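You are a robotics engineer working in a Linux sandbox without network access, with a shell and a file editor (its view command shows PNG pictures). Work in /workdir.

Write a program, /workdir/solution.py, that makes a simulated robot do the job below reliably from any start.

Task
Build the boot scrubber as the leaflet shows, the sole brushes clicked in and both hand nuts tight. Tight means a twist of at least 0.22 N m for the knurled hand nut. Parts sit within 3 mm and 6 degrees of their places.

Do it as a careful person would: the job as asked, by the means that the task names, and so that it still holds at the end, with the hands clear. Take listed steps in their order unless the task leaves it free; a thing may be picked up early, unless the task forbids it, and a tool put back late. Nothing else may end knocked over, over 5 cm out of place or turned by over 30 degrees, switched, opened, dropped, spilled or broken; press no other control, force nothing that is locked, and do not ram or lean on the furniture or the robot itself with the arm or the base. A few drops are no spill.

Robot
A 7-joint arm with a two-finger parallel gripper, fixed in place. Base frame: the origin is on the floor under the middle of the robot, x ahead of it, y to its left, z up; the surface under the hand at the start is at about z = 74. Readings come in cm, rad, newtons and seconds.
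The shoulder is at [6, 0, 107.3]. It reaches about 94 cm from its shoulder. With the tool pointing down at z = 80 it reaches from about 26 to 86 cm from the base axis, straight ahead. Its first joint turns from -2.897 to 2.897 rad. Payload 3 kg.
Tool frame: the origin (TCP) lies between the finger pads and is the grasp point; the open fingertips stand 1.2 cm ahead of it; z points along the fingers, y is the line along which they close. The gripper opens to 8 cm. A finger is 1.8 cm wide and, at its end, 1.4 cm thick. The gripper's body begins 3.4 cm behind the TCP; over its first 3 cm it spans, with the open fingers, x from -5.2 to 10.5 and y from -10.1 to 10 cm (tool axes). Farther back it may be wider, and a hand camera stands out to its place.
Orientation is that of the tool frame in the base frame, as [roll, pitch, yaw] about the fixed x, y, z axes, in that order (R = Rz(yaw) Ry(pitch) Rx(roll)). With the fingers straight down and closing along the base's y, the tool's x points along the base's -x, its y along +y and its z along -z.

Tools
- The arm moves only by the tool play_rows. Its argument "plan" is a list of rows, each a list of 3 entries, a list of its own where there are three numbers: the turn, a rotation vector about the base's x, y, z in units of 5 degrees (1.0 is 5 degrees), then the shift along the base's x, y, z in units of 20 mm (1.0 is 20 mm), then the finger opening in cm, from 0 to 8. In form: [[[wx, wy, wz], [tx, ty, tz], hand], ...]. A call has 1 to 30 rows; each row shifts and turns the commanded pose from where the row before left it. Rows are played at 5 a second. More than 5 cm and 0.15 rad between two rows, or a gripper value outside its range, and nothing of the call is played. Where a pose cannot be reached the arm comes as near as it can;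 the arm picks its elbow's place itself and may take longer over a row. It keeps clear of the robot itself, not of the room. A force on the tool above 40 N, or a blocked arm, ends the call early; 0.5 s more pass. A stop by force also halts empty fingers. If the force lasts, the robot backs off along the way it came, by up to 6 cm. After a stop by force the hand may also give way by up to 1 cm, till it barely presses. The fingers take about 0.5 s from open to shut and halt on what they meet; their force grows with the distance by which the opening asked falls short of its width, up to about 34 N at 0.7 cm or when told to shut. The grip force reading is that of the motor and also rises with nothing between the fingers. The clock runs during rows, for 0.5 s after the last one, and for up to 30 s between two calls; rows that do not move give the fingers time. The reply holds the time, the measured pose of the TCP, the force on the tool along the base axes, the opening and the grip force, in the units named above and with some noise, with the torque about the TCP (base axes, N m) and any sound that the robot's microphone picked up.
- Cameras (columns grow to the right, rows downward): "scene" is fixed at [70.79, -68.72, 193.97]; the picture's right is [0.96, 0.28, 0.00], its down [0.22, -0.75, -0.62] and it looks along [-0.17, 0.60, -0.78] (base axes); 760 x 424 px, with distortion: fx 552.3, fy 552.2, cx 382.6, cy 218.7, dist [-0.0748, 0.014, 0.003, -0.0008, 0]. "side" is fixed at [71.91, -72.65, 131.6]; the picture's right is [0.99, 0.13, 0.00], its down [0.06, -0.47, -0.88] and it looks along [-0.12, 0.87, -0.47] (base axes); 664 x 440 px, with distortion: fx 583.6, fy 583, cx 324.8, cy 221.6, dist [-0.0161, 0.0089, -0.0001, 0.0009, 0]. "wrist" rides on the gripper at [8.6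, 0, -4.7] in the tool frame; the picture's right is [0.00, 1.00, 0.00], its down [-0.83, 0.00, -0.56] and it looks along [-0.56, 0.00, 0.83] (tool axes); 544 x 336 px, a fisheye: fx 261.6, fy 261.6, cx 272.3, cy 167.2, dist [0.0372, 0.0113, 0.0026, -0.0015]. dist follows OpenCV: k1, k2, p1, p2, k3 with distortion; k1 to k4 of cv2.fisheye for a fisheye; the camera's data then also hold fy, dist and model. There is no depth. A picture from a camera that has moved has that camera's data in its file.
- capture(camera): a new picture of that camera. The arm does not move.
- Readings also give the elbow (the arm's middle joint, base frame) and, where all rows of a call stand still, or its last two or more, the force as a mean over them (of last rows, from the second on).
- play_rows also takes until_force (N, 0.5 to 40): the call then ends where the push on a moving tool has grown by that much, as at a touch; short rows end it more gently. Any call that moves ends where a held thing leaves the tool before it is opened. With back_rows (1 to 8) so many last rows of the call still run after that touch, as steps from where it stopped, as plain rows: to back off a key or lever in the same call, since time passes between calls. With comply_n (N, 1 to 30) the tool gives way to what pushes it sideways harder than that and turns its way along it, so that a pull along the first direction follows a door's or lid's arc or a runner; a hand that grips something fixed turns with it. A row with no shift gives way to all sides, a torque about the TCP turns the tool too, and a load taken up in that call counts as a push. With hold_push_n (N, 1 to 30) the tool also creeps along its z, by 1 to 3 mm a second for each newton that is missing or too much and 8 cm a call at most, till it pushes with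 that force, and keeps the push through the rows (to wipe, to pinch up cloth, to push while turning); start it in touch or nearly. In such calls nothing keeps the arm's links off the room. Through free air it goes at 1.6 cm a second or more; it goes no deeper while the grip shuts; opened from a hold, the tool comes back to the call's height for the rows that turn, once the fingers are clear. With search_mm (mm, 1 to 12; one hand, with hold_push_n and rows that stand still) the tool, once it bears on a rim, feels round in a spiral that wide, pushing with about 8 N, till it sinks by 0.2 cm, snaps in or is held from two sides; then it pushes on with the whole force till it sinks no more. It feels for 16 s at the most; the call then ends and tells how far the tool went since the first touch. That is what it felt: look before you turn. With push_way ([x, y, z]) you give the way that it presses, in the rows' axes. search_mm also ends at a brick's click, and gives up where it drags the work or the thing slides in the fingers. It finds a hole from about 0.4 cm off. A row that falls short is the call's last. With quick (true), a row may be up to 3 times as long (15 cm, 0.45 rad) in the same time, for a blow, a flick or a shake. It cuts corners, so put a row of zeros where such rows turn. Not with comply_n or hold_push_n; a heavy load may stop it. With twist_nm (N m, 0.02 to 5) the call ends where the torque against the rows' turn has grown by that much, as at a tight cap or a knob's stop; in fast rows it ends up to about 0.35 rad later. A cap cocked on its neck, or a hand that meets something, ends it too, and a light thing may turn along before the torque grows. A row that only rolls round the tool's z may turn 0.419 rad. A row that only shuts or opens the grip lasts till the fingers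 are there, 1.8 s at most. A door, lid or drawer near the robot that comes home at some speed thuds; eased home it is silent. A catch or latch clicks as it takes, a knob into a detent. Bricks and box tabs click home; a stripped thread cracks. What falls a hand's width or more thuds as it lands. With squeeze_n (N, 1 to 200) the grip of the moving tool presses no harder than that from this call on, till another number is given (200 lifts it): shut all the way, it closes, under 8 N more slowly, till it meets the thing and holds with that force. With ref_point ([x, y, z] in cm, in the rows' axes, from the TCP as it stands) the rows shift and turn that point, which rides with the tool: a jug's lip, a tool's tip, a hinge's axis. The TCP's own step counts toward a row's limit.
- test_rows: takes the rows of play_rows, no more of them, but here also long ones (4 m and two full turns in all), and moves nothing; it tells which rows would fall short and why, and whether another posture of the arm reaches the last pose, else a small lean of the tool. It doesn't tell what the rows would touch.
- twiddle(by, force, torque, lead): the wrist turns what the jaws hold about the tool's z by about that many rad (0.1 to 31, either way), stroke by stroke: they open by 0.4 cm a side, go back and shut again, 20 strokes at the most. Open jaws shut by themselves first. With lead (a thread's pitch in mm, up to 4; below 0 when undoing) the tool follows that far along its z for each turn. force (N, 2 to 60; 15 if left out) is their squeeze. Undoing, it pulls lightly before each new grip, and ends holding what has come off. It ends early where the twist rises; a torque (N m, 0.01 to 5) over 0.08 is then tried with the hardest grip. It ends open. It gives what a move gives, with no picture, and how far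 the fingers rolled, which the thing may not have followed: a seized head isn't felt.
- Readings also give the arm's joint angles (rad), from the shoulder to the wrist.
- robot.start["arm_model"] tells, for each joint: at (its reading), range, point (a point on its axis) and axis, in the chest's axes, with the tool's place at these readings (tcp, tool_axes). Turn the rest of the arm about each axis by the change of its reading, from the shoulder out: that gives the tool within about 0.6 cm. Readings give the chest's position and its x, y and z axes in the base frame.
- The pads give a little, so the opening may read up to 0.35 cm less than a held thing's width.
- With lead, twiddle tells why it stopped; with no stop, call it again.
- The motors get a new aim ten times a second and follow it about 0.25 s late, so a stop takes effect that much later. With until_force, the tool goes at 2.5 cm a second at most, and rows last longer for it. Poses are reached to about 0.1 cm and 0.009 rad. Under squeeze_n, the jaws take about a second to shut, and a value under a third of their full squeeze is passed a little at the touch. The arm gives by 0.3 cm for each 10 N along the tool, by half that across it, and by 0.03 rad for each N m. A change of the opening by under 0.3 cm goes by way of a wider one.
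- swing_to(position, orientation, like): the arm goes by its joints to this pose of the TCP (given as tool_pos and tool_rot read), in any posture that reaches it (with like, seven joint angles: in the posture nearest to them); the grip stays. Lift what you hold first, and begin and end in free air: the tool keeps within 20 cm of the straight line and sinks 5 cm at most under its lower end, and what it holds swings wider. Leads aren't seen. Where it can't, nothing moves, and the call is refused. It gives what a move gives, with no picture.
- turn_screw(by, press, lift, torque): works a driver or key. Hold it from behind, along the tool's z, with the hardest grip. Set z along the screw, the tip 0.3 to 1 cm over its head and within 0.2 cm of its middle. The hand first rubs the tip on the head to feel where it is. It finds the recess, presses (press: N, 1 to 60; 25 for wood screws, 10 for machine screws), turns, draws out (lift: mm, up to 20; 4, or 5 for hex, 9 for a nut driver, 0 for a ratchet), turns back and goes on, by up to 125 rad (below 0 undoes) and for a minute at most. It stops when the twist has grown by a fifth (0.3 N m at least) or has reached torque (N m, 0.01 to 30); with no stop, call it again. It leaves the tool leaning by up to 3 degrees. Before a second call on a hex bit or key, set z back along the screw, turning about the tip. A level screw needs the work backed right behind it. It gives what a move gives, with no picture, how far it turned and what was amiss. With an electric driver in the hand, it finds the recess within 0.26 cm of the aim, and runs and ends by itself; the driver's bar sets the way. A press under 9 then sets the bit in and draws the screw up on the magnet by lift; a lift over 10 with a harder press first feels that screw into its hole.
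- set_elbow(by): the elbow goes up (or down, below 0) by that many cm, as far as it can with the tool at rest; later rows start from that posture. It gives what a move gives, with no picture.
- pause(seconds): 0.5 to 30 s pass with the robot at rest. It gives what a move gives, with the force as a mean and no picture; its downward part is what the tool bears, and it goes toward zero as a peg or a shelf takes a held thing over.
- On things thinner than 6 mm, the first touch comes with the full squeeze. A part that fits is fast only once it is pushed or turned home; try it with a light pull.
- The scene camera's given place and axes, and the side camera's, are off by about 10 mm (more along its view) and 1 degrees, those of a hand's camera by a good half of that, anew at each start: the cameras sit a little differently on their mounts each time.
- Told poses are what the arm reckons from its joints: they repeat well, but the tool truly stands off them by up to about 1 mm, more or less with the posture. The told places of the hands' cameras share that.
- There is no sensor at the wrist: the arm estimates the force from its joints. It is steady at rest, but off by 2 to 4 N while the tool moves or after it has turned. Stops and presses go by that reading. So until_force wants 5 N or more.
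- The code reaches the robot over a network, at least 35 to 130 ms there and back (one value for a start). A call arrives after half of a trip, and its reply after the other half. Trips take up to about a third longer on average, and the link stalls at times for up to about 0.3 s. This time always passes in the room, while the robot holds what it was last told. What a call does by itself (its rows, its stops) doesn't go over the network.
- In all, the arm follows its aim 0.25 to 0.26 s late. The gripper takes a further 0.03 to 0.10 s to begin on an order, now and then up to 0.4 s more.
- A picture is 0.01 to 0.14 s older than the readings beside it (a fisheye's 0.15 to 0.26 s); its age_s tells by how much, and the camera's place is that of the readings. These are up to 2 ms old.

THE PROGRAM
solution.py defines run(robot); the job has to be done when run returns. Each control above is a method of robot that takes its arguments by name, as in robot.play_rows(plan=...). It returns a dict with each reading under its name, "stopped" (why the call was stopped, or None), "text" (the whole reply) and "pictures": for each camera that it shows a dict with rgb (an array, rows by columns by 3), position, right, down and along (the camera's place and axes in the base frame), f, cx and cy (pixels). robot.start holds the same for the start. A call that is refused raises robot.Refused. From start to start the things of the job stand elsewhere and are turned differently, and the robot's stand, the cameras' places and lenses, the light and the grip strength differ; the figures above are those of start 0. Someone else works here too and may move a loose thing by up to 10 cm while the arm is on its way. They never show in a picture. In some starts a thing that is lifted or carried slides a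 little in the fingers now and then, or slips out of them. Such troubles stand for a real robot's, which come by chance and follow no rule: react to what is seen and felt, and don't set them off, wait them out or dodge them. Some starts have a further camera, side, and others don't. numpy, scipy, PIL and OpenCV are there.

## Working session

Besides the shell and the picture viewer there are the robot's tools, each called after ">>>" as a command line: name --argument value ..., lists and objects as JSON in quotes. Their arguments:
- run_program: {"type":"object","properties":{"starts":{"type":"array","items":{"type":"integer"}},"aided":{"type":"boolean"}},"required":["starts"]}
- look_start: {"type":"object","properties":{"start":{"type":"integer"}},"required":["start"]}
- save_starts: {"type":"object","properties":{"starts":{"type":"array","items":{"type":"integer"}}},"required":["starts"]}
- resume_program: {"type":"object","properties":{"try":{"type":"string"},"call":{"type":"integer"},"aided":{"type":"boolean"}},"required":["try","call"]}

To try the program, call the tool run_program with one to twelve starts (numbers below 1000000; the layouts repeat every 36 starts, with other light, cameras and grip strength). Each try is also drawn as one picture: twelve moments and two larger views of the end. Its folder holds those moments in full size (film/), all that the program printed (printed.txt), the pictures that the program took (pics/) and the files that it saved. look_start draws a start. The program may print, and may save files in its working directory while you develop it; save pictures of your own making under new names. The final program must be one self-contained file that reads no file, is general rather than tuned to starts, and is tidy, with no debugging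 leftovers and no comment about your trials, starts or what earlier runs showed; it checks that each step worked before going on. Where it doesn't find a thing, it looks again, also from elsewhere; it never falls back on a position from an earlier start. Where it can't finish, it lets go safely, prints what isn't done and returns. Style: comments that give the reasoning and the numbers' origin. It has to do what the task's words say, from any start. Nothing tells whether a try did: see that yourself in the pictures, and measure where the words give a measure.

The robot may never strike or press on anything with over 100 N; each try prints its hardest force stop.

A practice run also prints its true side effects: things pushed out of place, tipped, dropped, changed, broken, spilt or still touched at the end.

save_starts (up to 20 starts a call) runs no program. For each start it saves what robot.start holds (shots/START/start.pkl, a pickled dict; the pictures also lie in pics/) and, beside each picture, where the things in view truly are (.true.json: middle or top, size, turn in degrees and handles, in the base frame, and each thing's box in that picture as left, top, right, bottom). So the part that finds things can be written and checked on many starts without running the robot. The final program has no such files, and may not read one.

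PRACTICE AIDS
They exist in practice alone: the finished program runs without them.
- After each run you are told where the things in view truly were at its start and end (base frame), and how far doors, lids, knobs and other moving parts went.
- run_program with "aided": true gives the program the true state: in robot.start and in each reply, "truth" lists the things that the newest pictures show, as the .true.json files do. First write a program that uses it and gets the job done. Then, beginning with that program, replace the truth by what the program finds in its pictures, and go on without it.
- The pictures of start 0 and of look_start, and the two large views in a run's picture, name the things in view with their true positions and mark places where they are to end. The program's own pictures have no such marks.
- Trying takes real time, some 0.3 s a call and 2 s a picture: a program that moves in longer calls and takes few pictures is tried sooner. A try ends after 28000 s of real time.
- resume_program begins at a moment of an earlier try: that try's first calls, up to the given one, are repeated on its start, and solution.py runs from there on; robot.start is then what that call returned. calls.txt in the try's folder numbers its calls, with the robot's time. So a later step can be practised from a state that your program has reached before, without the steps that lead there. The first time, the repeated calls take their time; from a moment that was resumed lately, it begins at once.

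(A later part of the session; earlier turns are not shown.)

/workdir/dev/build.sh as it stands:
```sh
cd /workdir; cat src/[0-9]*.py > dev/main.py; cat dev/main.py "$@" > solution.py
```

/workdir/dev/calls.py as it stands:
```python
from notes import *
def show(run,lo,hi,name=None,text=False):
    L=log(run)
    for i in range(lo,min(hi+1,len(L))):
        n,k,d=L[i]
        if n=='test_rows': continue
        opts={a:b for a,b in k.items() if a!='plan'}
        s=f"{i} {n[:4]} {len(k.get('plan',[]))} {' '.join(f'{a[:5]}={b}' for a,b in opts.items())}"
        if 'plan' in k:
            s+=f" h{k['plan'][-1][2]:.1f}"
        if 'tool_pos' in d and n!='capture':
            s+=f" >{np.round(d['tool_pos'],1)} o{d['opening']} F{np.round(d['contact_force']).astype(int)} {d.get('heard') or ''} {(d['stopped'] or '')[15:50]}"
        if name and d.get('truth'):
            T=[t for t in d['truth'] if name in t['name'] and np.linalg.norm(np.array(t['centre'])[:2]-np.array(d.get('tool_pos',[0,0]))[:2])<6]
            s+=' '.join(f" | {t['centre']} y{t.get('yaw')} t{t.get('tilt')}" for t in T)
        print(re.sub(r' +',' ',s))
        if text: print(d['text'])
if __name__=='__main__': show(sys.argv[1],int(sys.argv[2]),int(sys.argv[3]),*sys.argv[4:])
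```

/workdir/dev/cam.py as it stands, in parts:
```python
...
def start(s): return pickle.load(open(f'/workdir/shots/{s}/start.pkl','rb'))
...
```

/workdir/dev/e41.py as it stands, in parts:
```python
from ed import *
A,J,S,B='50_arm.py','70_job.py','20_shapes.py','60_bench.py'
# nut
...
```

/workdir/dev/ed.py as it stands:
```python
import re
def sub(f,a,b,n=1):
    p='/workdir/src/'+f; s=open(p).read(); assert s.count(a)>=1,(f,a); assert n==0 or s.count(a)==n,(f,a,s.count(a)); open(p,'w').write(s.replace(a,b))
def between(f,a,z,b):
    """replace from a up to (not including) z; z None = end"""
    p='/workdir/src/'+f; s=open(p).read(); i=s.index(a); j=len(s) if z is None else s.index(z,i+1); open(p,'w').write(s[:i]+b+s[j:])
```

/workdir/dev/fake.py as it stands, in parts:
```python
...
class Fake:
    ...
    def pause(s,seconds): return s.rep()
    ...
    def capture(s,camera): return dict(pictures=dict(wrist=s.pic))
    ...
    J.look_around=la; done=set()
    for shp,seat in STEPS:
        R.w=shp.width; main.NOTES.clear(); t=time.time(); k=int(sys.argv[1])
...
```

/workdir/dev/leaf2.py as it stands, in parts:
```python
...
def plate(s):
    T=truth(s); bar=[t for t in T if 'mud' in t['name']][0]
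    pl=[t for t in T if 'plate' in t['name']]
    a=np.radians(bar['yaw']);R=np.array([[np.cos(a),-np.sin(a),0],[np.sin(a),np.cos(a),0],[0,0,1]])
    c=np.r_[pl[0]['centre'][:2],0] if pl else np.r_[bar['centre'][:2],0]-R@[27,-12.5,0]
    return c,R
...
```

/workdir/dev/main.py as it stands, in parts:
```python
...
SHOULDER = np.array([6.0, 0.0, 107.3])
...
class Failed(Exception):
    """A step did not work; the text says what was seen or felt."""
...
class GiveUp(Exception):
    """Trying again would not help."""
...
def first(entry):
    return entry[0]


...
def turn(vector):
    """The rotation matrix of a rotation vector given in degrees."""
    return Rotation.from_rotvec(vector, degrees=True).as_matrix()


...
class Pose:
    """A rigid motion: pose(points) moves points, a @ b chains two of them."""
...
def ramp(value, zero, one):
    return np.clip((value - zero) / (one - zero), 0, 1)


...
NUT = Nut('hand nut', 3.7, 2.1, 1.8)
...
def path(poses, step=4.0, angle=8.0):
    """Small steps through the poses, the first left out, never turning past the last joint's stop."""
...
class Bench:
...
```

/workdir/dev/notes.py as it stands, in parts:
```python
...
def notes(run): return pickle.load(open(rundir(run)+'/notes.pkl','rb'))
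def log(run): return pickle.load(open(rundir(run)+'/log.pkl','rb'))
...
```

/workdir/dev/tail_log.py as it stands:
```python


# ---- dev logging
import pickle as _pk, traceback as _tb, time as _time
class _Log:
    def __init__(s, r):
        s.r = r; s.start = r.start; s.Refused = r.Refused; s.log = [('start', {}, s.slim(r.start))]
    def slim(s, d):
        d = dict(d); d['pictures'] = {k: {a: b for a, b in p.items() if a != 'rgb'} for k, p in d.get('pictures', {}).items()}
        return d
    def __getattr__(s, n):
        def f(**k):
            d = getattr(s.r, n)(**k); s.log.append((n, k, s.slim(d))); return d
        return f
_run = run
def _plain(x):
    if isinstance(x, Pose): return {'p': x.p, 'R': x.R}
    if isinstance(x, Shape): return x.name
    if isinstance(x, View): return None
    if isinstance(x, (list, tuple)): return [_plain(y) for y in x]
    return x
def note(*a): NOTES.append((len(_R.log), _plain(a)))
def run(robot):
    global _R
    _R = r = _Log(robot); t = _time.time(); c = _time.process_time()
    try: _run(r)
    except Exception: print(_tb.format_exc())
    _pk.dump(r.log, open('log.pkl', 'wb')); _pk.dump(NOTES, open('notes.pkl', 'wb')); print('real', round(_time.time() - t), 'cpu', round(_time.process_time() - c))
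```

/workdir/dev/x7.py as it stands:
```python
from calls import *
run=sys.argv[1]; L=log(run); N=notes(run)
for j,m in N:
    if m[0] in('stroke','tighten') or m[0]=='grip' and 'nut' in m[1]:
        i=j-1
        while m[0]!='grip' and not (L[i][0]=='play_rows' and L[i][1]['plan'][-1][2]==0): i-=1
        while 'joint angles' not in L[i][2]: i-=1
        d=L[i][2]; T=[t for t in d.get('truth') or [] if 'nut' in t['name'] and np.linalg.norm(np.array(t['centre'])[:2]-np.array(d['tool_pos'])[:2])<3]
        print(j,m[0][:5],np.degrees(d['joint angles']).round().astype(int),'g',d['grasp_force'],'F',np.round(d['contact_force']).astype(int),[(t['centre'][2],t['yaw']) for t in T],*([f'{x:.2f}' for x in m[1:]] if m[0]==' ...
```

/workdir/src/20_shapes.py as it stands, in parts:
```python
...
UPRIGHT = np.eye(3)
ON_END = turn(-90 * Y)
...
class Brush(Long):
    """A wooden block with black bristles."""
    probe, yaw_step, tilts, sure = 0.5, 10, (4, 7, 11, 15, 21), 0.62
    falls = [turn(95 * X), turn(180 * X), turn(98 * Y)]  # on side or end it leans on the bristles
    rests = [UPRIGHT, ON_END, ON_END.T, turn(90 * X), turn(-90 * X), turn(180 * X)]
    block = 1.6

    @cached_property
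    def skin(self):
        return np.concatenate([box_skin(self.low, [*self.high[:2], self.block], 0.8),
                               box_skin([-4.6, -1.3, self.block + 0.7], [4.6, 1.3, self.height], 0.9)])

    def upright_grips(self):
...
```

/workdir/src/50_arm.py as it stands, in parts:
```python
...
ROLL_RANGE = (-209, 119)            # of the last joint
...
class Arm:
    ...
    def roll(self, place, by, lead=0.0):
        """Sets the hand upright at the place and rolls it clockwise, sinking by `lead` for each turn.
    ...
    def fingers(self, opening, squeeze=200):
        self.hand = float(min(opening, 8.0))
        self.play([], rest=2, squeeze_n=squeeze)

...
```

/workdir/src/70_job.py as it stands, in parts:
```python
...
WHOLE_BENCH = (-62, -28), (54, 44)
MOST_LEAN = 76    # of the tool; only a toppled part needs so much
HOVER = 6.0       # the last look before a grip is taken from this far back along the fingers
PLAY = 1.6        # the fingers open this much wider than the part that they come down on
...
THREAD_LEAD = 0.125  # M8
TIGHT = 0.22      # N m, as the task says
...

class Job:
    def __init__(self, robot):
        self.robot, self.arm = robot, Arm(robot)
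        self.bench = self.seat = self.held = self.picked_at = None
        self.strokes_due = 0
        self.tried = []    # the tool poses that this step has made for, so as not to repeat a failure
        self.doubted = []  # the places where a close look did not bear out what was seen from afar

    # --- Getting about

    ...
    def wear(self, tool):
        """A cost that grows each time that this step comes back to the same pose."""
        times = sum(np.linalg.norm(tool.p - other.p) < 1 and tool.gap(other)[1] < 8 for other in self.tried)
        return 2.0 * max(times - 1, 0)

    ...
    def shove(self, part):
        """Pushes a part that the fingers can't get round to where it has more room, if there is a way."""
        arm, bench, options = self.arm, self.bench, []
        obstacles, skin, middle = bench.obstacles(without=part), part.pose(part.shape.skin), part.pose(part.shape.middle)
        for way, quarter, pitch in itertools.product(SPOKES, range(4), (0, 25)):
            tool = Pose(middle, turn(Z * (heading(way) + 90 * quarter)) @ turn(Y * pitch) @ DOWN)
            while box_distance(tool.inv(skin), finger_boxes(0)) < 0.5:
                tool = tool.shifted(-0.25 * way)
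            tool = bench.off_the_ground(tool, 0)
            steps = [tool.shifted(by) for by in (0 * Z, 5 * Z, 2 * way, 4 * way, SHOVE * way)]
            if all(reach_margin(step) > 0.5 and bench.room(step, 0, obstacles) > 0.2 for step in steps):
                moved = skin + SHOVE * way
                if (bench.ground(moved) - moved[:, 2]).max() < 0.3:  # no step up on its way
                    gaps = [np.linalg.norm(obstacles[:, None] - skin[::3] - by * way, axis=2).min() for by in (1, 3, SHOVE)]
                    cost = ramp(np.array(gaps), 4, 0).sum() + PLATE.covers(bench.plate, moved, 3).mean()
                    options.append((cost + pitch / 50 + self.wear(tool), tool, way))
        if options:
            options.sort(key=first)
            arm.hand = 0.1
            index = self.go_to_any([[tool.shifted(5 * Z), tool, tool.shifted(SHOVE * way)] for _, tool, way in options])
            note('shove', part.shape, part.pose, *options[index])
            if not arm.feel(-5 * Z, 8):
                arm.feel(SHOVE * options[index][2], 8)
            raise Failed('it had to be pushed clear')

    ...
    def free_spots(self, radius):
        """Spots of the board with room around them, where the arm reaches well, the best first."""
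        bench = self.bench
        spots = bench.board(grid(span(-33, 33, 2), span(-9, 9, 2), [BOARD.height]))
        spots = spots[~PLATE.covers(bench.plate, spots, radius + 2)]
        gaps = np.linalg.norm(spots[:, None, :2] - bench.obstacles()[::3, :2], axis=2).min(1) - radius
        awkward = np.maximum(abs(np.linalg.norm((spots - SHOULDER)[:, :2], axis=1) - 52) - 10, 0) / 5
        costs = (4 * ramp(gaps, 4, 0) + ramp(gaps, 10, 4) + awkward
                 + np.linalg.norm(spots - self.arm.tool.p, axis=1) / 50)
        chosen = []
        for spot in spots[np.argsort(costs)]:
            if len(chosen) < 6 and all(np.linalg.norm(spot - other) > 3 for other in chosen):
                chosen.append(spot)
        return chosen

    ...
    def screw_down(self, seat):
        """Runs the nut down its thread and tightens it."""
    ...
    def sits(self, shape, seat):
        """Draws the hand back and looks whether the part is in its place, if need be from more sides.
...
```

>>> resume_program --try "022_start77" --call 269 --aided true

```text
start 77: the program ran to its end; ended at 559 s after 11 calls; force stops 0; side effects: none; picture: runs/023_start77/film.png
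truly, at the start (base frame, cm): spacer sleeve middle [66.8, 33.3, 75.0], turned 31.0 degrees; bristle ring middle [-9.9, 70.8, 75.2], turned 71.0 degrees; bristle ring middle [26.5, 68.8, 75.6], turned -128.0 degrees; bristle ring middle [2.2, 65.7, 75.8], turned -160.0 degrees; spacer sleeve middle [37.2, 7.5, 75.0], turned 73.0 degrees; bristle ring middle [13.6, 52.1, 75.8], turned 121.0 degrees; bristle ring middle [10.1, 75.7, 75.8], turned 92.0 degrees; bristle ring middle [0.6, 47.8, 75.6], turned 69.0 degrees; mud bar middle [39.6, 14.1, 76.8], turned -45.0 degrees; sole brush middle [52.8, 37.1, 76.5], turned 59.0 degrees; sole brush middle [56.1, 23.5, 76.5], turned -45.0 degrees; sole brush middle [51.7, 19.2, 76.5], turned -45.0 degrees; sole brush middle [73.4, 40.2, 75.9], turned 85.0 degrees; knurled hand nut middle [31.0, 21.4, 75.6], turned -32.0 degrees; knurled hand nut middle [50.6, 4.8, 75.0], turned -55.0 degrees; boot scrubber plate middle [29.3, 42.1, 80.3], turned -45.0 degrees
truly, at the end (base frame, cm): spacer sleeve middle [24.9, 50.0, 76.4], turned 63.0 degrees; bristle ring middle [37.3, 37.6, 78.6], turned 1.0 degrees; bristle ring middle [37.3, 37.6, 81.0], turned -163.0 degrees; bristle ring middle [24.9, 50.1, 83.3], turned 157.0 degrees; spacer sleeve middle [37.3, 37.6, 76.4], turned 99.0 degrees; bristle ring middle [24.9, 50.0, 78.6], turned 95.0 degrees; bristle ring middle [24.9, 50.1, 81.0], turned 70.0 degrees; bristle ring middle [37.3, 37.6, 83.3], turned -9.0 degrees; mud bar middle [39.6, 14.1, 76.8], turned -45.0 degrees; sole brush middle [37.2, 49.9, 77.3], turned 135.0 degrees; sole brush middle [29.1, 41.8, 77.3], turned -45.0 degrees; sole brush middle [25.1, 37.8, 77.3], turned -45.0 degrees; sole brush middle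 [33.2, 45.9, 77.3], turned 135.0 degrees; knurled hand nut middle [24.9, 50.0, 85.6], turned -32.0 degrees; knurled hand nut middle [50.6, 4.8, 75.0], turned -55.0 degrees; boot scrubber plate middle [29.3, 42.1, 80.3], turned -45.0 degrees
0.1 [(-5.0, [24.9, 50.0, 85.6])] 474.5 the twist at the wrist rose to the torque asked for ['strokes: 2', 'stopped: the twist at the wrist rose to the torque asked for']
0.15 [(-2.0, [24.9, 50.0, 85.6])] 487.1 the twist at the wrist rose to the torque asked for ['strokes: 2', 'stopped: the twist at the wrist rose to the torque asked for']
0.22 [(-15.0, [24.9, 50.0, 85.6])] 499.9 the twist at the wrist rose to the torque asked for ['strokes: 2', 'stopped: the twist at the wrist rose to the torque asked for']
0.22 [(-16.0, [24.9, 50.0, 85.6])] 512.3 the twist at the wrist rose to the torque asked for ['strokes: 2', 'stopped: the twist at the wrist rose to the torque asked for']
0.3 [(-21.0, [24.9, 50.0, 85.6])] 524.8 the twist at the wrist rose to the torque asked for ['strokes: 2', 'stopped: the twist at the wrist rose to the torque asked for']
0.3 [(-23.0, [24.9, 50.0, 85.6])] 537.4 the twist at the wrist rose to the torque asked for ['strokes: 2', 'stopped: the twist at the wrist rose to the torque asked for']
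0.4 [(-27.0, [24.9, 50.0, 85.6])] 550.0 the twist at the wrist rose to the torque asked for ['strokes: 2', 'stopped: the twist at the wrist rose to the torque asked for']
0.5 [(-32.0, [24.9, 50.0, 85.6])] 558.7 None ['fingers rolled: 1.501', 'strokes: 2']
```

```bash
cd /workdir/dev; export OMP_NUM_THREADS=1; cat > x9.py <<'E'
from calls import *
rows=[]
for pat in sys.argv[1:]:
  for dd in sorted(glob.glob('/workdir/runs/'+pat)):
    run=os.path.basename(dd); L=log(run); N=notes(run); g=round(max(d.get('grasp_force',0) for n,k,d in L))
    def yaw(i):
        while 'tool_pos' not in L[i][2]: i-=1
        d=L[i][2]; T=[t['yaw'] for t in d.get('truth') or [] if 'nut' in t['name'] and np.linalg.norm(np.array(t['centre'])[:2]-np.array(d['tool_pos'])[:2])<3]
        return T[0] if T else np.nan
    cur=None
    for j,m in N:
        if m[0]=='lower': y=yaw(j+1); tot=0; c=0; s=''
        if m[0]=='stroke':
            c+=1; d=(y-yaw(j-1)+30)%360-30; tot+=d; y=yaw(j-1)
            if c==8: s+=f'{tot-2160:.0f}'
        if m[0]=='tighten':
            tot+=(y-yaw(j-1)+30)%360-30; y=yaw(j-1); s+=f' {tot-2160:.0f}:{m[2]:.2f}'; cur=s
        if m[0]=='check' and cur: rows.append((g,run[9:],cur)); cur=None
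print(' | '.join(f'g{g} {s}' for g,r,s in sorted(rows)))
E
python x9.py '022*' '020*' '018*'
```

```text
g22 -5 27:0.19 29:0.23 30:0.21 31:0.25 33:0.10 42:0.28 42:-0.04 46:0.38 | g22 4 26:-0.09 39:0.26 39:0.34 | g25 -1 31:0.44 | g25 3 36:0.30 38:0.49 | g25 3 28:0.18 33:0.04 42:0.48 | g25 9 34:0.33 | g26 2 33:0.02 42:0.46 | g26 2 34:0.28 36:0.42 | g27 -3 35:0.17 44:0.28 48:0.40 | g27 2 29:0.41 | g27 -3 23:0.32 32:0.48 | g27 1 34:0.32 43:0.38 | g27 4 33:0.19 46:0.02 49:0.31 52:0.35 | g27 5 33:0.19 34:0.40 | g27 0 33:-0.04 45:0.16 45:0.35 | g27 3 31:0.15 37:0.17 39:0.16 41:0.27 41:0.32 | g27 -11 33:0.13 34:0.44 | g27 -2 31:0.06 41:0.35 | g30 -5 33:0.20 35:0.42 | g30 1 35:0.02 43:0.44 | g31 -4 32:0.48 | g31 3 32:0.33 | g33 -3 35:0.41 | g33 2 38:0.29 44:0.32 | g33 0 38:0.47 | g33 2 33:0.38 | g33 1 29:0.36 | g33 5 28:0.38 | g34 0 37:0.31 40:0.52 | g34 1 36:0.18 39:0.50 | g41 -3 36:0.36 | g41 9 41:0.58 | g42 -1 46:0.47 | g42 5 36:0.29 38:0.68 | g42 -6 32:0.18 39:0.65 | g42 0 28:0.39 | g42 1 39:0.54 | g42 4 34:0.48 | g42 0 38:0.49 | g42 1 36:0.42 | g43 -4 32:0.25 42:0.56 | g43 2 35:0.37 | g43 5 39:0.57 | g43 6 35:0.55 | g43 -9 42:0.37 | g43 3 56:0.34 | g43 1 41:0.64 | g43 11 42:0.54 | g46 -3 41:0.44 | g46 0 20:0.30 42:0.17 | g46 8 39:0.47
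```

```bash
cd /workdir/dev; cat > e43.py <<'E'
from ed import *
J='70_job.py'; A='50_arm.py'
between(J,"    def screw_down(self","    def sits(",'''    def screw_down(self, seat):
        """Runs the nut down its thread and tightens it, till it has twice withstood the twist."""
        # At this height the pads cover the knurled head all the way down.
        centre, proofs = (self.bench.plate @ seat)((0, 0, 2.2)), 0
        for _ in range(16):
            while self.strokes_due:
                centre = self.stroke(centre)
                self.strokes_due -= 1
            twist = self.tighten(centre)
            proofs += twist > TIGHT + DRIFT
            if proofs == 2:
                return
            self.strokes_due = int(twist < TIGHT and not proofs)
        raise GiveUp('a hand nut does not get tight')

    def grip_nut(self, centre, angle):
        """Grips the nut lightly, ready to turn it by the angle. Returns where it has drawn the hand to."""
        arm = self.arm
        if arm.roll(centre, np.mean(ROLL_RANGE) - angle / 2 - arm.rolled):
            raise Failed('the open fingers met something as they turned')
        arm.fingers(0, squeeze=14)
        if abs(arm.opening - NUT.width) > 0.45:
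            raise Failed('it is not on its post')
        return np.array([*arm.tool.p[:2], centre[2]])

    def stroke(self, centre):
        """Three quarters of a turn with a grip so light that it slips once the nut is down.

        The nut centres the hand along the fingers' closing line, which at the end lies across
        that of the start. Following it keeps side loads off the loose plate. Returns the centre.
        """
        arm = self.arm
        arm.roll(self.grip_nut(centre, 270), 270, THREAD_LEAD)
        centre = np.array([*arm.tool.p[:2], centre[2]])
        arm.fingers(NUT.width + PLAY)
        note('stroke', centre)
        return centre

    def tighten(self, centre):
        """Turns the nut on in small steps with the full grip. Returns the twist that it withstood.

        It stops at twice the twist asked for, unless the pads slip first. They then stick and slip
        by turns, so the second highest of the last readings counts, less that of the open hand.
        """
        arm, torques = self.arm, []
        place = self.grip_nut(centre, 64)
        arm.roll(place, 0)
        slack = arm.torque[2]
        arm.fingers(0)
        for _ in range(16):
            arm.roll(place, 4)
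            torques.append(arm.torque[2])
            if len(torques) > 3 and np.mean(torques[-3:]) - slack > 2 * TIGHT:
                break
        arm.fingers(NUT.width + PLAY)
        twist = sorted(torques[-8:])[-2] - arm.torque[2]
        note('tighten', slack - arm.torque[2], twist)
        return twist

''')
between(J,"LOOSE = 0.13","\n\ndef approach","DRIFT = 0.08      # N m by which the torque reading wanders while the wrist rolls by 30 degrees\n")
between(A,"    def twist(self","    def fingers(","")
E
python e43.py; cd ..; cat > dev/tail_tw.py <<'E'

def run(robot):
    job = Job(robot); arm = job.arm; p = arm.tool.p
    robot.capture(camera='wrist')
    def yaw(): return [(t['yaw'], t['centre'][2]) for t in robot.pause(seconds=.5)['truth'] if 'nut' in t['name'] and np.linalg.norm(np.array(t['centre'])[:2] - p[:2]) < 3]
    job.bench = Bench(Pose((*p[:2], 74.55)))
    global note
    def note(kind, *a):
        if kind == 'tighten': print(kind, np.round(a, 2), yaw(), arm.joints.round()[2], end=' | ')
    job.screw_down(Pose((0, 0, 10.0)))
E
sh dev/build.sh dev/tail_tw.py; cd dev; python x7.py 022_start76 | sed 's/  */ /g' | head -12 | cut -c1-100;  python x7.py 022_start89 | sed 's/  */ /g' | head -10 | cut -c1-100
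```

```text
405 grip [ 12 7 2 159 -2 14 0] g 0.0 F [ 0 -1 0] [(75.0, -110.0)]
419 strok [ 42 17 5 130 -3 33 78] g 11.7 F [3 0 2] [(86.2, -4.0)]
423 strok [ 42 17 5 130 -3 33 80] g 12.7 F [5 1 5] [(86.2, 85.0)]
427 strok [ 41 17 6 130 -3 33 81] g 12.7 F [7 1 2] [(86.1, 175.0)]
431 strok [ 42 17 5 130 -3 33 81] g 11.7 F [7 5 2] [(86.0, -96.0)]
435 strok [ 43 17 5 130 -3 33 81] g 12.6 F [7 2 4] [(85.9, -6.0)]
439 strok [ 43 17 4 130 -3 33 82] g 12.5 F [6 1 4] [(85.8, 83.0)]
443 strok [ 42 17 5 130 -3 33 81] g 12.4 F [7 3 4] [(85.7, 173.0)]
447 strok [ 43 17 4 130 -3 33 81] g 12.5 F [8 5 3] [(85.6, -97.0)]
478 tight [ 9 22 37 129 -23 35 -111] g 20.3 F [-6 -3 -2] [(85.6, -119.0)] 0.00 -0.09
482 strok [ 41 18 6 130 -4 33 68] g 11.7 F [10 4 2] [(85.6, -131.0)]
516 tight [ 9 22 37 129 -23 35 -112] g 20.5 F [-7 -8 -2] [(85.6, -132.0)] 0.18 0.26
252 grip [ 34 24 -2 128 2 28 -14] g 0.1 F [0 0 2] [(75.6, -117.0)]
266 strok [ 67 34 -8 102 7 44 74] g 11.9 F [-4 -6 1] [(86.2, -3.0)]
270 strok [ 68 34 -9 102 8 45 80] g 11.4 F [-4 -6 0] [(86.2, 86.0)]
274 strok [ 68 34 -9 102 8 45 81] g 12.0 F [-4 -5 0] [(86.1, 175.0)]
278 strok [ 67 34 -8 102 6 44 81] g 11.9 F [-3 0 -2] [(86.0, -96.0)]
282 strok [ 67 34 -8 102 7 44 81] g 12.2 F [-3 -4 1] [(85.9, -6.0)]
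286 strok [ 68 34 -8 102 7 44 81] g 11.8 F [-2 -3 1] [(85.8, 83.0)]
290 strok [ 68 34 -8 102 7 44 81] g 11.8 F [-2 0 1] [(85.7, 172.0)]
294 strok [ 67 34 -8 102 7 44 81] g 11.3 F [-3 2 0] [(85.6, -99.0)]
349 tight [ 34 38 29 101 -25 47 -107] g 41.8 F [3 2 0] [(85.6, -130.0)] 0.62 0.54
```

>>> resume_program --try "022_start76" --call 430 --aided true

```text
start 76: the program ran to its end; ended at 890 s after 134 calls; force stops 0; side effects: none; picture: runs/024_start76/film.png
truly, at the start (base frame, cm): spacer sleeve middle [61.0, 21.4, 75.6], turned 149.0 degrees; bristle ring middle [14.4, 64.0, 75.2], turned 104.0 degrees; bristle ring middle [35.2, 57.7, 75.8], turned 17.0 degrees; bristle ring middle [12.3, 44.0, 75.7], turned 46.0 degrees; spacer sleeve middle [73.1, 24.3, 75.6], turned 65.0 degrees; bristle ring middle [27.6, 45.0, 75.8], turned 81.0 degrees; bristle ring middle [30.9, 68.7, 75.8], turned -124.0 degrees; bristle ring middle [22.9, 36.2, 75.8], turned -43.0 degrees; mud bar middle [57.3, 3.5, 76.8], turned -45.0 degrees; sole brush middle [75.7, 14.9, 76.5], turned -69.0 degrees; sole brush middle [68.4, 10.7, 76.5], turned 116.0 degrees; sole brush middle [70.0, -3.0, 75.9], turned 46.0 degrees; sole brush middle [65.0, 4.2, 76.5], turned -45.0 degrees; knurled hand nut middle [48.8, 4.7, 75.0], turned 104.0 degrees; knurled hand nut middle [43.0, 9.2, 75.0], turned -110.0 degrees; boot scrubber plate middle [47.0, 31.5, 80.3], turned -45.0 degrees
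truly, at the end (base frame, cm): spacer sleeve middle [55.0, 27.0, 76.4], turned 163.0 degrees; bristle ring middle [55.0, 27.0, 78.6], turned 47.0 degrees; bristle ring middle [42.5, 39.4, 81.0], turned 0.0 degrees; bristle ring middle [55.0, 27.0, 83.3], turned -32.0 degrees; spacer sleeve middle [42.6, 39.5, 76.4], turned 99.0 degrees; bristle ring middle [42.6, 39.5, 78.6], turned 56.0 degrees; bristle ring middle [55.0, 27.0, 81.0], turned -179.0 degrees; bristle ring middle [42.5, 39.4, 83.3], turned -72.0 degrees; mud bar middle [57.3, 3.5, 76.8], turned -45.0 degrees; sole brush middle [54.8, 39.3, 77.3], turned -45.0 degrees; sole brush middle [50.8, 35.3, 77.3], turned 135.0 degrees; sole brush middle [46.8, 31.3, 77.3], turned 135.0 degrees; sole brush middle [42.8, 27.2, 77.3], turned -45.0 degrees; knurled hand nut middle [48.8, 4.7, 75.0], turned 104.0 degrees; knurled hand nut middle [42.5, 39.5, 85.6], turned -132.0 degrees; boot scrubber plate middle [47.0, 31.5, 80.3], turned -45.0 degrees
tighten [ 0.   -0.02] [(-160.0, 85.9)] 20.0 | tighten [-0.08  0.06] [(-134.0, 85.8)] 20.0 | tighten [0.02 0.16] [(-109.0, 85.7)] 20.0 | tighten [0.03 0.04] [(-83.0, 85.6)] 20.0 | tighten [-0.1   0.34] [(-132.0, 85.6)] 23.0 | tighten [-0.09  0.38] [(-132.0, 85.6)] 28.0 |
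```

>>> resume_program --try "022_start89" --call 273 --aided true

```text
start 89: the program ran to its end; ended at 663 s after 161 calls; force stops 0; side effects: none; picture: runs/025_start89/film.png
truly, at the start (base frame, cm): spacer sleeve middle [58.9, 24.5, 75.6], turned -95.0 degrees; bristle ring middle [18.4, 54.4, 75.8], turned -84.0 degrees; bristle ring middle [38.0, 67.9, 75.8], turned -134.0 degrees; bristle ring middle [9.0, 60.2, 75.6], turned -17.0 degrees; spacer sleeve middle [69.7, 39.3, 75.6], turned -82.0 degrees; bristle ring middle [31.5, 62.1, 75.8], turned 112.0 degrees; bristle ring middle [19.9, 66.8, 75.8], turned 78.0 degrees; bristle ring middle [7.5, 75.9, 75.2], turned 66.0 degrees; mud bar middle [53.7, 21.2, 76.8], turned -45.0 degrees; sole brush middle [73.4, 32.4, 76.5], turned 14.0 degrees; sole brush middle [80.2, 42.7, 75.9], turned -12.0 degrees; sole brush middle [68.0, 21.0, 76.5], turned 133.0 degrees; sole brush middle [60.8, 14.0, 76.5], turned -130.0 degrees; knurled hand nut middle [57.6, 33.0, 75.6], turned -175.0 degrees; knurled hand nut middle [52.3, 29.0, 75.6], turned -117.0 degrees; boot scrubber plate middle [43.5, 49.1, 80.3], turned -45.0 degrees
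truly, at the end (base frame, cm): spacer sleeve middle [51.6, 44.8, 76.4], turned -98.0 degrees; bristle ring middle [39.1, 57.3, 78.6], turned -127.0 degrees; bristle ring middle [51.5, 44.7, 81.0], turned -149.0 degrees; bristle ring middle [51.6, 44.8, 83.3], turned -55.0 degrees; spacer sleeve middle [39.1, 57.3, 76.4], turned -63.0 degrees; bristle ring middle [51.6, 44.8, 78.6], turned 97.0 degrees; bristle ring middle [39.2, 57.3, 81.0], turned 58.0 degrees; bristle ring middle [39.2, 57.3, 83.3], turned 34.0 degrees; mud bar middle [53.8, 21.3, 76.8], turned -45.0 degrees; sole brush middle [51.5, 57.1, 77.3], turned -45.0 degrees; sole brush middle [39.4, 45.0, 77.3], turned -45.0 degrees; sole brush middle [47.4, 53.1, 77.3], turned 135.0 degrees; sole brush middle [43.4, 49.0, 77.3], turned -45.0 degrees; knurled hand nut middle [57.6, 33.0, 75.6], turned -175.0 degrees; knurled hand nut middle [39.2, 57.3, 85.6], turned -133.0 degrees; boot scrubber plate middle [43.6, 49.3, 80.3], turned -45.0 degrees
tighten [-0.03  0.12] [(112.0, 86.0)] 9.0 | tighten [-0.19 -0.01] [(135.0, 85.9)] 10.0 | tighten [-0.24 -0.02] [(164.0, 85.8)] 10.0 | tighten [-0.02  0.03] [(-164.0, 85.7)] 10.0 | tighten [-0.29  0.14] [(-113.0, 85.6)] 13.0 | tighten [-0.02  0.79] [(-132.0, 85.6)] 20.0 | tighten [0.23 0.66] [(-133.0, 85.6)] 13.0 |
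```

```bash
cd /workdir; cat > dev/tail_tw.py <<'E'

def run(robot):
    job = Job(robot); arm = job.arm; p = arm.tool.p
    robot.capture(camera='wrist')
    def read(n):
        T = []
        for _ in range(n):
            r = robot.pause(seconds=.5); T.append(r['wrist_torque'][2])
        return np.mean(T), [t['yaw'] for t in r['truth'] if 'nut' in t['name'] and np.linalg.norm(np.array(t['centre'])[:2] - p[:2]) < 3][0]
    job.bench = Bench(Pose((*p[:2], 74.55)))
    global note
    def note(kind, *a):
        if kind == 'tighten': print(kind, np.round(a, 2), read(1)[1], end=' | ')
    fingers = arm.fingers
    arm.fingers = lambda opening, squeeze=22: fingers(opening, squeeze)
    job.strokes_due = 5
    job.screw_down(Pose((0, 0, 10.0)))
    arm.fingers = fingers
    for by, n in ((1, 12), (-1.5, 26), (1.5, 32)):
        place = job.grip_nut(arm.tool.p, 0); arm.roll(place, 0)
        arm.fingers(NUT.width + PLAY); arm.roll(place, 6 * np.sign(by)); base = read(3)[0]
        arm.fingers(0); print('\n', by, end=': ')
        for _ in range(n):
            arm.roll(place, by); t0 = arm.torque[2]; t, y = read(3)
            print(f'{y:.0f}:{100*(t0-base):.0f}/{100*(t-base):.0f}', end=' ')
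        arm.fingers(NUT.width + PLAY); print('open', round(read(3)[0] - base, 2))
E
sh dev/build.sh dev/tail_tw.py
```

```text
(no output)
```

>>> resume_program --try "022_start89" --call 273 --aided true

```text
start 89: the program ran to its end; ended at 902 s after 370 calls; force stops 0; side effects: none; picture: runs/026_start89/film.png
truly, at the start (base frame, cm): spacer sleeve middle [58.9, 24.5, 75.6], turned -95.0 degrees; bristle ring middle [18.4, 54.4, 75.8], turned -84.0 degrees; bristle ring middle [38.0, 67.9, 75.8], turned -134.0 degrees; bristle ring middle [9.0, 60.2, 75.6], turned -17.0 degrees; spacer sleeve middle [69.7, 39.3, 75.6], turned -82.0 degrees; bristle ring middle [31.5, 62.1, 75.8], turned 112.0 degrees; bristle ring middle [19.9, 66.8, 75.8], turned 78.0 degrees; bristle ring middle [7.5, 75.9, 75.2], turned 66.0 degrees; mud bar middle [53.7, 21.2, 76.8], turned -45.0 degrees; sole brush middle [73.4, 32.4, 76.5], turned 14.0 degrees; sole brush middle [80.2, 42.7, 75.9], turned -12.0 degrees; sole brush middle [68.0, 21.0, 76.5], turned 133.0 degrees; sole brush middle [60.8, 14.0, 76.5], turned -130.0 degrees; knurled hand nut middle [57.6, 33.0, 75.6], turned -175.0 degrees; knurled hand nut middle [52.3, 29.0, 75.6], turned -117.0 degrees; boot scrubber plate middle [43.5, 49.1, 80.3], turned -45.0 degrees
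truly, at the end (base frame, cm): spacer sleeve middle [51.8, 44.9, 76.4], turned -98.0 degrees; bristle ring middle [39.3, 57.5, 78.6], turned -127.0 degrees; bristle ring middle [51.7, 44.9, 81.0], turned -150.0 degrees; bristle ring middle [51.8, 44.9, 83.3], turned -55.0 degrees; spacer sleeve middle [39.3, 57.4, 76.4], turned -63.0 degrees; bristle ring middle [51.8, 44.9, 78.6], turned 97.0 degrees; bristle ring middle [39.4, 57.4, 81.0], turned 58.0 degrees; bristle ring middle [39.4, 57.4, 83.3], turned 33.0 degrees; mud bar middle [53.9, 21.4, 76.8], turned -45.0 degrees; sole brush middle [51.7, 57.2, 77.3], turned -45.0 degrees; sole brush middle [39.5, 45.2, 77.3], turned -45.0 degrees; sole brush middle [47.6, 53.2, 77.3], turned 135.0 degrees; sole brush middle [43.6, 49.2, 77.3], turned -45.0 degrees; knurled hand nut middle [57.8, 33.1, 75.6], turned -175.0 degrees; knurled hand nut middle [39.4, 57.4, 85.6], turned -126.0 degrees; boot scrubber plate middle [43.8, 49.4, 80.3], turned -45.0 degrees
tighten [-0.01  0.41] -113.0 | tighten [-0.25  0.37] -114.0 | 
 1: -115:52/25 -116:49/5 -117:30/-8 -118:46/15 -119:62/7 -120:55/37 -121:68/5 -121:54/25 -122:20/-8 -123:63/35 -124:61/20 -125:48/43 open -0.07

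 -1.5: -125:-34/-10 -125:-27/10 -125:9/26 -125:-4/25 -125:-19/29 -125:-6/20 -125:14/31 -125:-1/8 -124:-83/-14 -123:-32/-13 -122:-30/-12 -121:-31/-15 -120:-45/-26 -118:-26/-18 -117:-46/-16 -115:-27/3 -114:-36/-3 -112:-29/-30 -111:-28/-17 -109:-34/-14 -107:-27/-15 -106:-12/-6 -104:-22/-14 -103:-8/-18 -101:-6/-2 -99:6/-8 open 0.08

 1.5: -101:22/29 -102:2/9 -104:50/25 -105:27/14 -106:39/22 -107:2/6 -109:39/3 -110:38/17 -111:24/-11 -112:30/4 -114:28/34 -115:-2/35 -115:27/29 -116:56/-9 -117:53/-4 -118:21/2 -118:39/7 -119:57/28 -119:47/13 -119:28/5 -119:39/1 -119:34/-5 -119:36/6 -119:16/28 -119:42/19 -120:-5/-47 -121:57/17 -122:64/19 -123:54/28 -124:73/46 -125:91/20 -126:76/19 open 0.07
```

```bash
cd /workdir/dev; cat > e44.py <<'E'
from ed import *
J='70_job.py'; A='50_arm.py'
between(J,"    def grip_nut(self","    def stroke(",'''    def wind_back(self, centre, angle):
        """Rolls the open hand back round the nut, so that a turn by the angle lies amid the wrist's range."""
        if self.arm.roll(centre, np.mean(ROLL_RANGE) - angle / 2 - self.arm.rolled):
            raise Failed('the open fingers met something as they turned')

    def grip_nut(self, centre):
        """Grips the nut lightly. Returns the place to which it has drawn the hand."""
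        self.arm.fingers(0, squeeze=14)
        if abs(self.arm.opening - NUT.width) > 0.45:
            raise Failed('it is not on its post')
        return np.array([*self.arm.tool.p[:2], centre[2]])

''')
sub(J,"        arm.roll(self.grip_nut(centre, 270), 270, THREAD_LEAD)\n","        self.wind_back(centre, 270)\n        arm.roll(self.grip_nut(centre), 270, THREAD_LEAD)\n")
between(J,"        It stops at twice the twist","        arm.fingers(NUT.width + PLAY)\n        twist =",'''        It goes well beyond the twist asked for, as single readings under load are off by 0.15 N m. Weak
        pads stick and slip by turns, so the second highest of the last readings counts.
        """
        arm, torques = self.arm, []
        self.wind_back(centre, 70)
        arm.roll(centre, 6)  # this brings the joint's friction into the reading, as it is in the next ones
        unloaded = arm.torque[2]
        place = self.grip_nut(centre)
        arm.roll(place, 0)
        arm.fingers(0)
        while len(torques) < 4 or len(torques) < 16 and np.mean(torques[-3:]) - unloaded < 2.5 * TIGHT:
            arm.roll(place, 4)
            torques.append(arm.torque[2])
''')
sub(J,"note('tighten', slack - arm.torque[2], twist)","note('tighten', unloaded - arm.torque[2], twist)")
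E
python e44.py; export OMP_NUM_THREADS=1; python notes.py 022_start76 trouble,grip,down,stock,again 30 260 | grep -v "ring\|sleeve\|nut\|mud" | cut -c1-150; python notes.py 022_start91 trouble,grip,down,stock,again,shove,close 30 160 | grep -v "ring\|sleeve\|nut\|mud" | cut -c1-150
```

```text
33 stock sole brush 0.86[76. 15.]t0 0.79[68. 11.]t0 0.73[65. 4.]t0 0.68[70. -3.]t0
36 grip brush 0.0 tilt 0 lean 0 [75.7 15. 76.7]
54 grip brush 1.0 tilt 0 lean 0 [67. 13.5 76.7]
71 grip brush 2.0 tilt 0 lean 10 [67. 2.2 76.7]
77 trouble sole brush it slipped out of the fingers
87 stock sole brush 0.85[65. 6.]t95 0.80[65. 6.]t99 0.41[67. 7.]t95 0.41[66. 7.]t0
90 grip brush 0.0 tilt 0 lean 0 [70. -2.9 76.1]
108 grip brush 16.5 tilt 96 lean 20 [67.8 6.4 76.6]
112 trouble sole brush it could not be gripped as its place needs
116 down brush tilt 90 lean 70 [66.8 9.8 81. ]
129 again sole brush 0.84 [1.0772857283168429, 9.476029425806543]
139 grip brush 15.5 tilt 97 lean 41 [65.5 10.1 81.3]
143 trouble sole brush it could not be gripped as its place needs
146 down brush tilt 90 lean 40 [71. 9. 81.5]
159 again sole brush 0.85 [0.8952987933663299, 7.974875918554291]
162 grip brush 15.4 tilt 98 lean 41 [69.8 8.8 81.3]
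166 trouble sole brush it could not be gripped as its place needs
169 down brush tilt 90 lean 40 [71. 8.9 81.4]
182 again sole brush 0.84 [0.7859236917308262, 7.904333391735255]
185 grip brush 17.4 tilt 98 lean 41 [69.9 8.8 81.3]
189 trouble sole brush it could not be gripped as its place needs
192 down brush tilt 90 lean 40 [71. 9. 81.5]
205 again sole brush 0.77 [0.919141495230944, 7.25138110575149]
208 grip brush 10.7 tilt 97 lean 76 [69.6 8.4 82.3]
212 trouble sole brush it could not be gripped as its place needs
216 down brush tilt 0 lean 20 [69.8 10.4 76.6]
230 again sole brush 0.82 [0.4097599478367581, 1.3254268015414072]
233 grip brush 0.0 tilt 0 lean 0 [67.1 10.2 76.7]
33 stock sole brush 0.88[87. 21.]t14 0.79[73. 12.]t0 0.76[69. 8.]t0 0.74[76. 21.]t0
42 again sole brush 0.89 [0.05900624908234053, 0.5402854075884743]
42 again sole brush 0.77 [0.03428814336454112, 0.3553454433727031]
45 close brush 0.84 [-0.04 0.02 -0. ][-0. -0. 0.6]
45 grip brush 0.0 tilt 0 lean 0 [75.5 21.4 76.6]
62 close brush -0.00 [0. 0. 0.][0. 0. 0.]
62 trouble sole brush it is not where it was seen
73 again sole brush 0.68 [0.04301073018233445, 0.545746005042388]
73 stock sole brush 0.87[75. 22.]t0 0.76[69. 8.]t0 0.28[75. 26.]t0 0.10[79. 13.]t0
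76 close brush 0.84 [-0.01 -0.02 -0. ][ 0. 0. -0.1]
76 grip brush 0.0 tilt 0 lean 0 [75.2 21.6 76.7]
94 close brush 0.78 [0.05 0.03 0. ][-0. -0. 0.5]
94 grip brush 2.1 tilt 0 lean 10 [70.8 5.6 76.7]
111 shove sole brush [86.91 21.51 74.5 ][ 9.2 13.9 107.9] 0.50 [86.71 14.46 76.34][174.5 -7.6 38.7] [0.09 1. 0. ]
113 trouble sole brush it had to be pushed clear
124 again sole brush 0.09 [0.7793475979591284, 3.107971896405936]
124 stock sole brush 0.90[87. 27.]t0 0.24[86. 32.]t0 0.15[84. 13.]t0 0.09[88. 22.]t14
127 close brush 0.79 [0.18 0.01 0. ][ 0. 0. -0.8]
127 grip brush 7.8 tilt 0 lean 26 [87.4 26.7 76.8]
131 trouble sole brush it could not be gripped as its place needs
134 down brush tilt 0 lean 0 [64.9 19.5 77.4]
147 again sole brush 0.84 [0.08283102129686129, 0.35755401207063464]
150 close brush 0.78 [-0. 0.02 -0.01][-0. -0. -0.]
150 grip brush 0.5 tilt 0 lean 0 [64.7 21. 76.7]
```

```bash
cd /workdir/dev; export OMP_NUM_THREADS=1; cat > e45.py <<'E'
from ed import *
J='70_job.py'
sub('20_shapes.py',"rests = [UPRIGHT, ON_END, ON_END.T, turn(90 * X), turn(-90 * X), turn(180 * X)]","rests = [UPRIGHT, turn(98 * Y), turn(-98 * Y), turn(90 * X), turn(-90 * X), turn(180 * X)]")
sub(J,"MOST_LEAN = 76 ","MOST_LEAN = 80 ")
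sub(J,"""class Job:
""","""def awkward(points):
    \"\"\"A cost for places outside the ring, 42 to 62 from the shoulder, in which the arm moves most freely.\"\"\"
    return np.maximum(abs(np.linalg.norm((points - SHOULDER)[:, :2], axis=1) - 52) - 10, 0) / 5


class Job:
""")
sub(J,"""        awkward = np.maximum(abs(np.linalg.norm((spots - SHOULDER)[:, :2], axis=1) - 52) - 10, 0) / 5
        costs = (4 * ramp(gaps, 4, 0) + ramp(gaps, 10, 4) + awkward
""","""        costs = (4 * ramp(gaps, 4, 0) + ramp(gaps, 10, 4) + awkward(spots)
""")
sub(J,"options.append((cost + pitch / 50 + self.wear(tool), tool, way))","options.append((cost + awkward(moved).mean() + pitch / 50 + self.wear(tool), tool, way))")
E
python e45.py; cd ..; sh dev/build.sh dev/tail_log.py; cd dev; sed -i 's/for shp,seat in STEPS:/for shp,seat in STEPS[:int(os.environ.get("N",15))]:/' fake.py; for k in 1 2 3; do N=4 timeout 500 python fake.py $k 022_start76 020_start12 022_start88 022_start91 2>&1 | cut -c1-200; done
```

```text
start76 sole brush 141 cpu4 g12/55 down t0/46 g0/0
start12 sole brush 126 cpu5 g7/52 down t0/46 g0/0
start88 sole brush 148 cpu45 g15/41 down t98/41 g7/78 down t0/20 g0/0
start91 sole brush 116 cpu5 g11/51 down t0/46 g0/0
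start76 sole brush 147 cpu35 g17/20 down t98/62 g7/78 down t0/20 g0/0
start12 sole brush 154 cpu47 g16/40 down t98/42 g6/78
start88 sole brush 178 cpu46 g20/14 down t180/0 g15/20 down t98/62 g11/51 down t0/46 g0/0
start91 sole brush 177 cpu42 g21/14 down t180/0 g15/20 down t98/62 g9/78 down t0/20 g0/0
Still running in the background as job /tmp/bash_jobs.1000/8844db883a99 (pid 7654).
```

```bash
tail -4 /tmp/bash_jobs.1000/8844db883a99/stdout; cd /workdir; cat src/10_view.py
```

```text
start76 sole brush 151 cpu20 g17/21 down t98/70 g7/78 down t0/20 g0/0
start12 sole brush 135 cpu35 g17/50 down t98/41 g4/78
start88 sole brush 172 cpu27 g21/9 down t90/0 g17/20 down t98/70 g12/51 down t0/46 g0/0
start91 sole brush 169 cpu25 g22/21 down t90/0 g17/20 down t98/70 g12/51 down t0/46 g0/0
# ---------------------------------------------------------------------------------------------
# Pictures
# ---------------------------------------------------------------------------------------------

BOARD_COLOUR = np.array([1.0, 0.83, 0.62])  # the parts board in neutral light; the white balance


def ramp(value, zero, one):
    return np.clip((value - zero) / (one - zero), 0, 1)


# Each feature is higher on its thing than beside it, by about 1 at a clear edge. They use log
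# ratios of the channels (gr: green to red, bg: blue to green), which brightness doesn't change.
FEATURES = {
    'bright': lambda light, gr, bg: 3 * light,
    'dark': lambda light, gr, bg: -3 * light,
    'steel': lambda light, gr, bg: 3 * (light - np.hypot(gr, bg)),
    'grey': lambda light, gr, bg: -3 * light - 2 * np.hypot(gr, bg),
    'green': lambda light, gr, bg: ramp(gr, -0.1, 0.2) * ramp(bg, -0.03, -0.13),
    'board': lambda light, gr, bg: ramp(gr, 0.0, -0.1) * ramp(bg, -0.08, -0.22),
    'red': lambda light, gr, bg: ramp(gr, -0.4, -0.75) * ramp(bg, -0.7, -0.35),
    'blue': lambda light, gr, bg: ramp(bg, 0.15, 0.45),
    'yellow': lambda light, gr, bg: ramp(gr, -0.45, -0.32) * ramp(bg, -0.55, -0.95),
    'brown': lambda light, gr, bg: ramp(gr + bg, -0.62, -0.92) * ramp(gr, -0.18, -0.28),
    # The opening fills the gaps between tufts; the plate is as dark as they are, but green.
    'black': lambda light, gr, bg: ramp(grey_opening(light + 2 * (gr - bg).clip(0), 7), -0.3, -0.8),
}


def finger_boxes(opening):
    """The finger tips and their stems, which lean outward, as (low, high) in the tool frame."""
    boxes = []
    for side in (-1, 1):
        for thick, near, far in ((1.4, -0.9, 1.2), (2.1, -1.8, -0.9), (2.9, -3.4, -1.8)):
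            ys = sorted((side * opening / 2, side * (opening / 2 + thick)))
            boxes.append(((-0.9, ys[0], near), (0.9, ys[1], far)))
    return boxes


class Camera:
    """What is learnt about a camera: how it sits off its told place, and its colour gains."""

    def __init__(self):
        self.mount = Pose()
        self.gains = np.ones(3)


class View:
    """One picture with its camera's geometry."""

    def __init__(self, picture, camera, tool=None, opening=None):
        self.picture, self.camera, self.tool, self.opening = picture, camera, tool, opening
        axes = np.column_stack([picture['right'], picture['down'], picture['along']])
        self.told = Pose(picture['position'], Rotation.from_matrix(axes).as_matrix())
        self.rgb = np.asarray(picture['rgb'], np.float32)
        self.cache = {}

    @property
    def pose(self):
        return self.told @ self.camera.mount

    def project(self, points):
        """Pixels of base-frame points, by OpenCV's fisheye or radial model."""
        lens, k = self.picture, self.picture.get('dist', np.zeros(5))
        x, y, z = np.moveaxis(self.pose.inv(points), -1, 0)
        if lens.get('model') == 'fisheye':
            r = np.maximum(np.hypot(x, y), 1e-9)
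            t = np.minimum(np.arctan2(r, z), 1.6)
            s = t * t
            scale = t * (1 + s * (k[0] + s * (k[1] + s * (k[2] + s * k[3])))) / r
            u, v = x * scale, y * scale
        else:
            # Far outside the picture the polynomial folds back, so such points are held out there.
            z = np.maximum(z, np.hypot(x, y) / 1.5 + 1e-9)
            x, y = x / z, y / z
            s = x * x + y * y
            scale = 1 + s * (k[0] + s * (k[1] + s * k[4]))
            u = x * scale + 2 * k[2] * x * y + k[3] * (s + 2 * x * x)
            v = y * scale + k[2] * (s + 2 * y * y) + 2 * k[3] * x * y
        return np.stack([u * lens['f'] + lens['cx'], v * lens.get('fy', lens['f']) + lens['cy']], -1)

    def layer(self, name):
        """A feature's image, or 'clear': 1 where neither the fingers nor the lens rim hide."""
        if name not in self.cache:
            if name == 'clear':
                self.cache[name] = self.clear_part()
            else:
                # The 6 grey levels keep the grain of dark pixels out of the ratios.
                rgb = cv2.GaussianBlur(self.rgb, (0, 0), 0.7) * self.camera.gains + 6
                r, g, b = np.moveaxis(np.log(rgb), -1, 0)
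                light = np.log(rgb.mean(-1))
                self.cache[name] = FEATURES[name](light - np.median(light), g - r, b - g)
            self.cache[name] = self.cache[name].astype(np.float32)
        return self.cache[name]

    def clear_part(self):
        rows, columns = self.rgb.shape[:2]
        mask = np.zeros((rows, columns), np.uint8)
        mask[1:-1, 1:-1] = 1
        if self.tool is not None:
            v, u = np.mgrid[:rows, :columns]
            mask[np.hypot(u - columns / 2, v - rows / 2) > 0.55 * columns] = 0  # black corners
            palm = [((0, y, -3.6), (2.6, y + 2, -3.4)) for y in range(-10, 10, 2)]
            for low, high in finger_boxes(self.opening) + palm:
                corners = self.project(self.tool(grid(*zip(low, high)))).round().astype(np.int32)
                cv2.fillConvexPoly(mask, cv2.convexHull(corners), 0)
        return cv2.erode(mask, np.ones((7, 7), np.uint8))

    def sample(self, name, pixels):
        """Values of 'rgb' or of a layer at the pixels, interpolated."""
        image = self.rgb if name == 'rgb' else self.layer(name)
        flat = pixels.reshape(-1, 2).astype(np.float32)
        padded = np.concatenate([flat, np.zeros((1024 - len(flat) % 1024, 2), np.float32)])
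        values = cv2.remap(image, padded.reshape(-1, 1024, 2), None, cv2.INTER_LINEAR,
                           borderMode=cv2.BORDER_REPLICATE)
        values = values.reshape((-1,) + image.shape[2:])[:len(flat)]
        return values.reshape(pixels.shape[:-1] + image.shape[2:])

    def at(self, name, points):
        return self.sample(name, self.project(points))

    def shows(self, point):
        return self.at('clear', point) > 0.5
```

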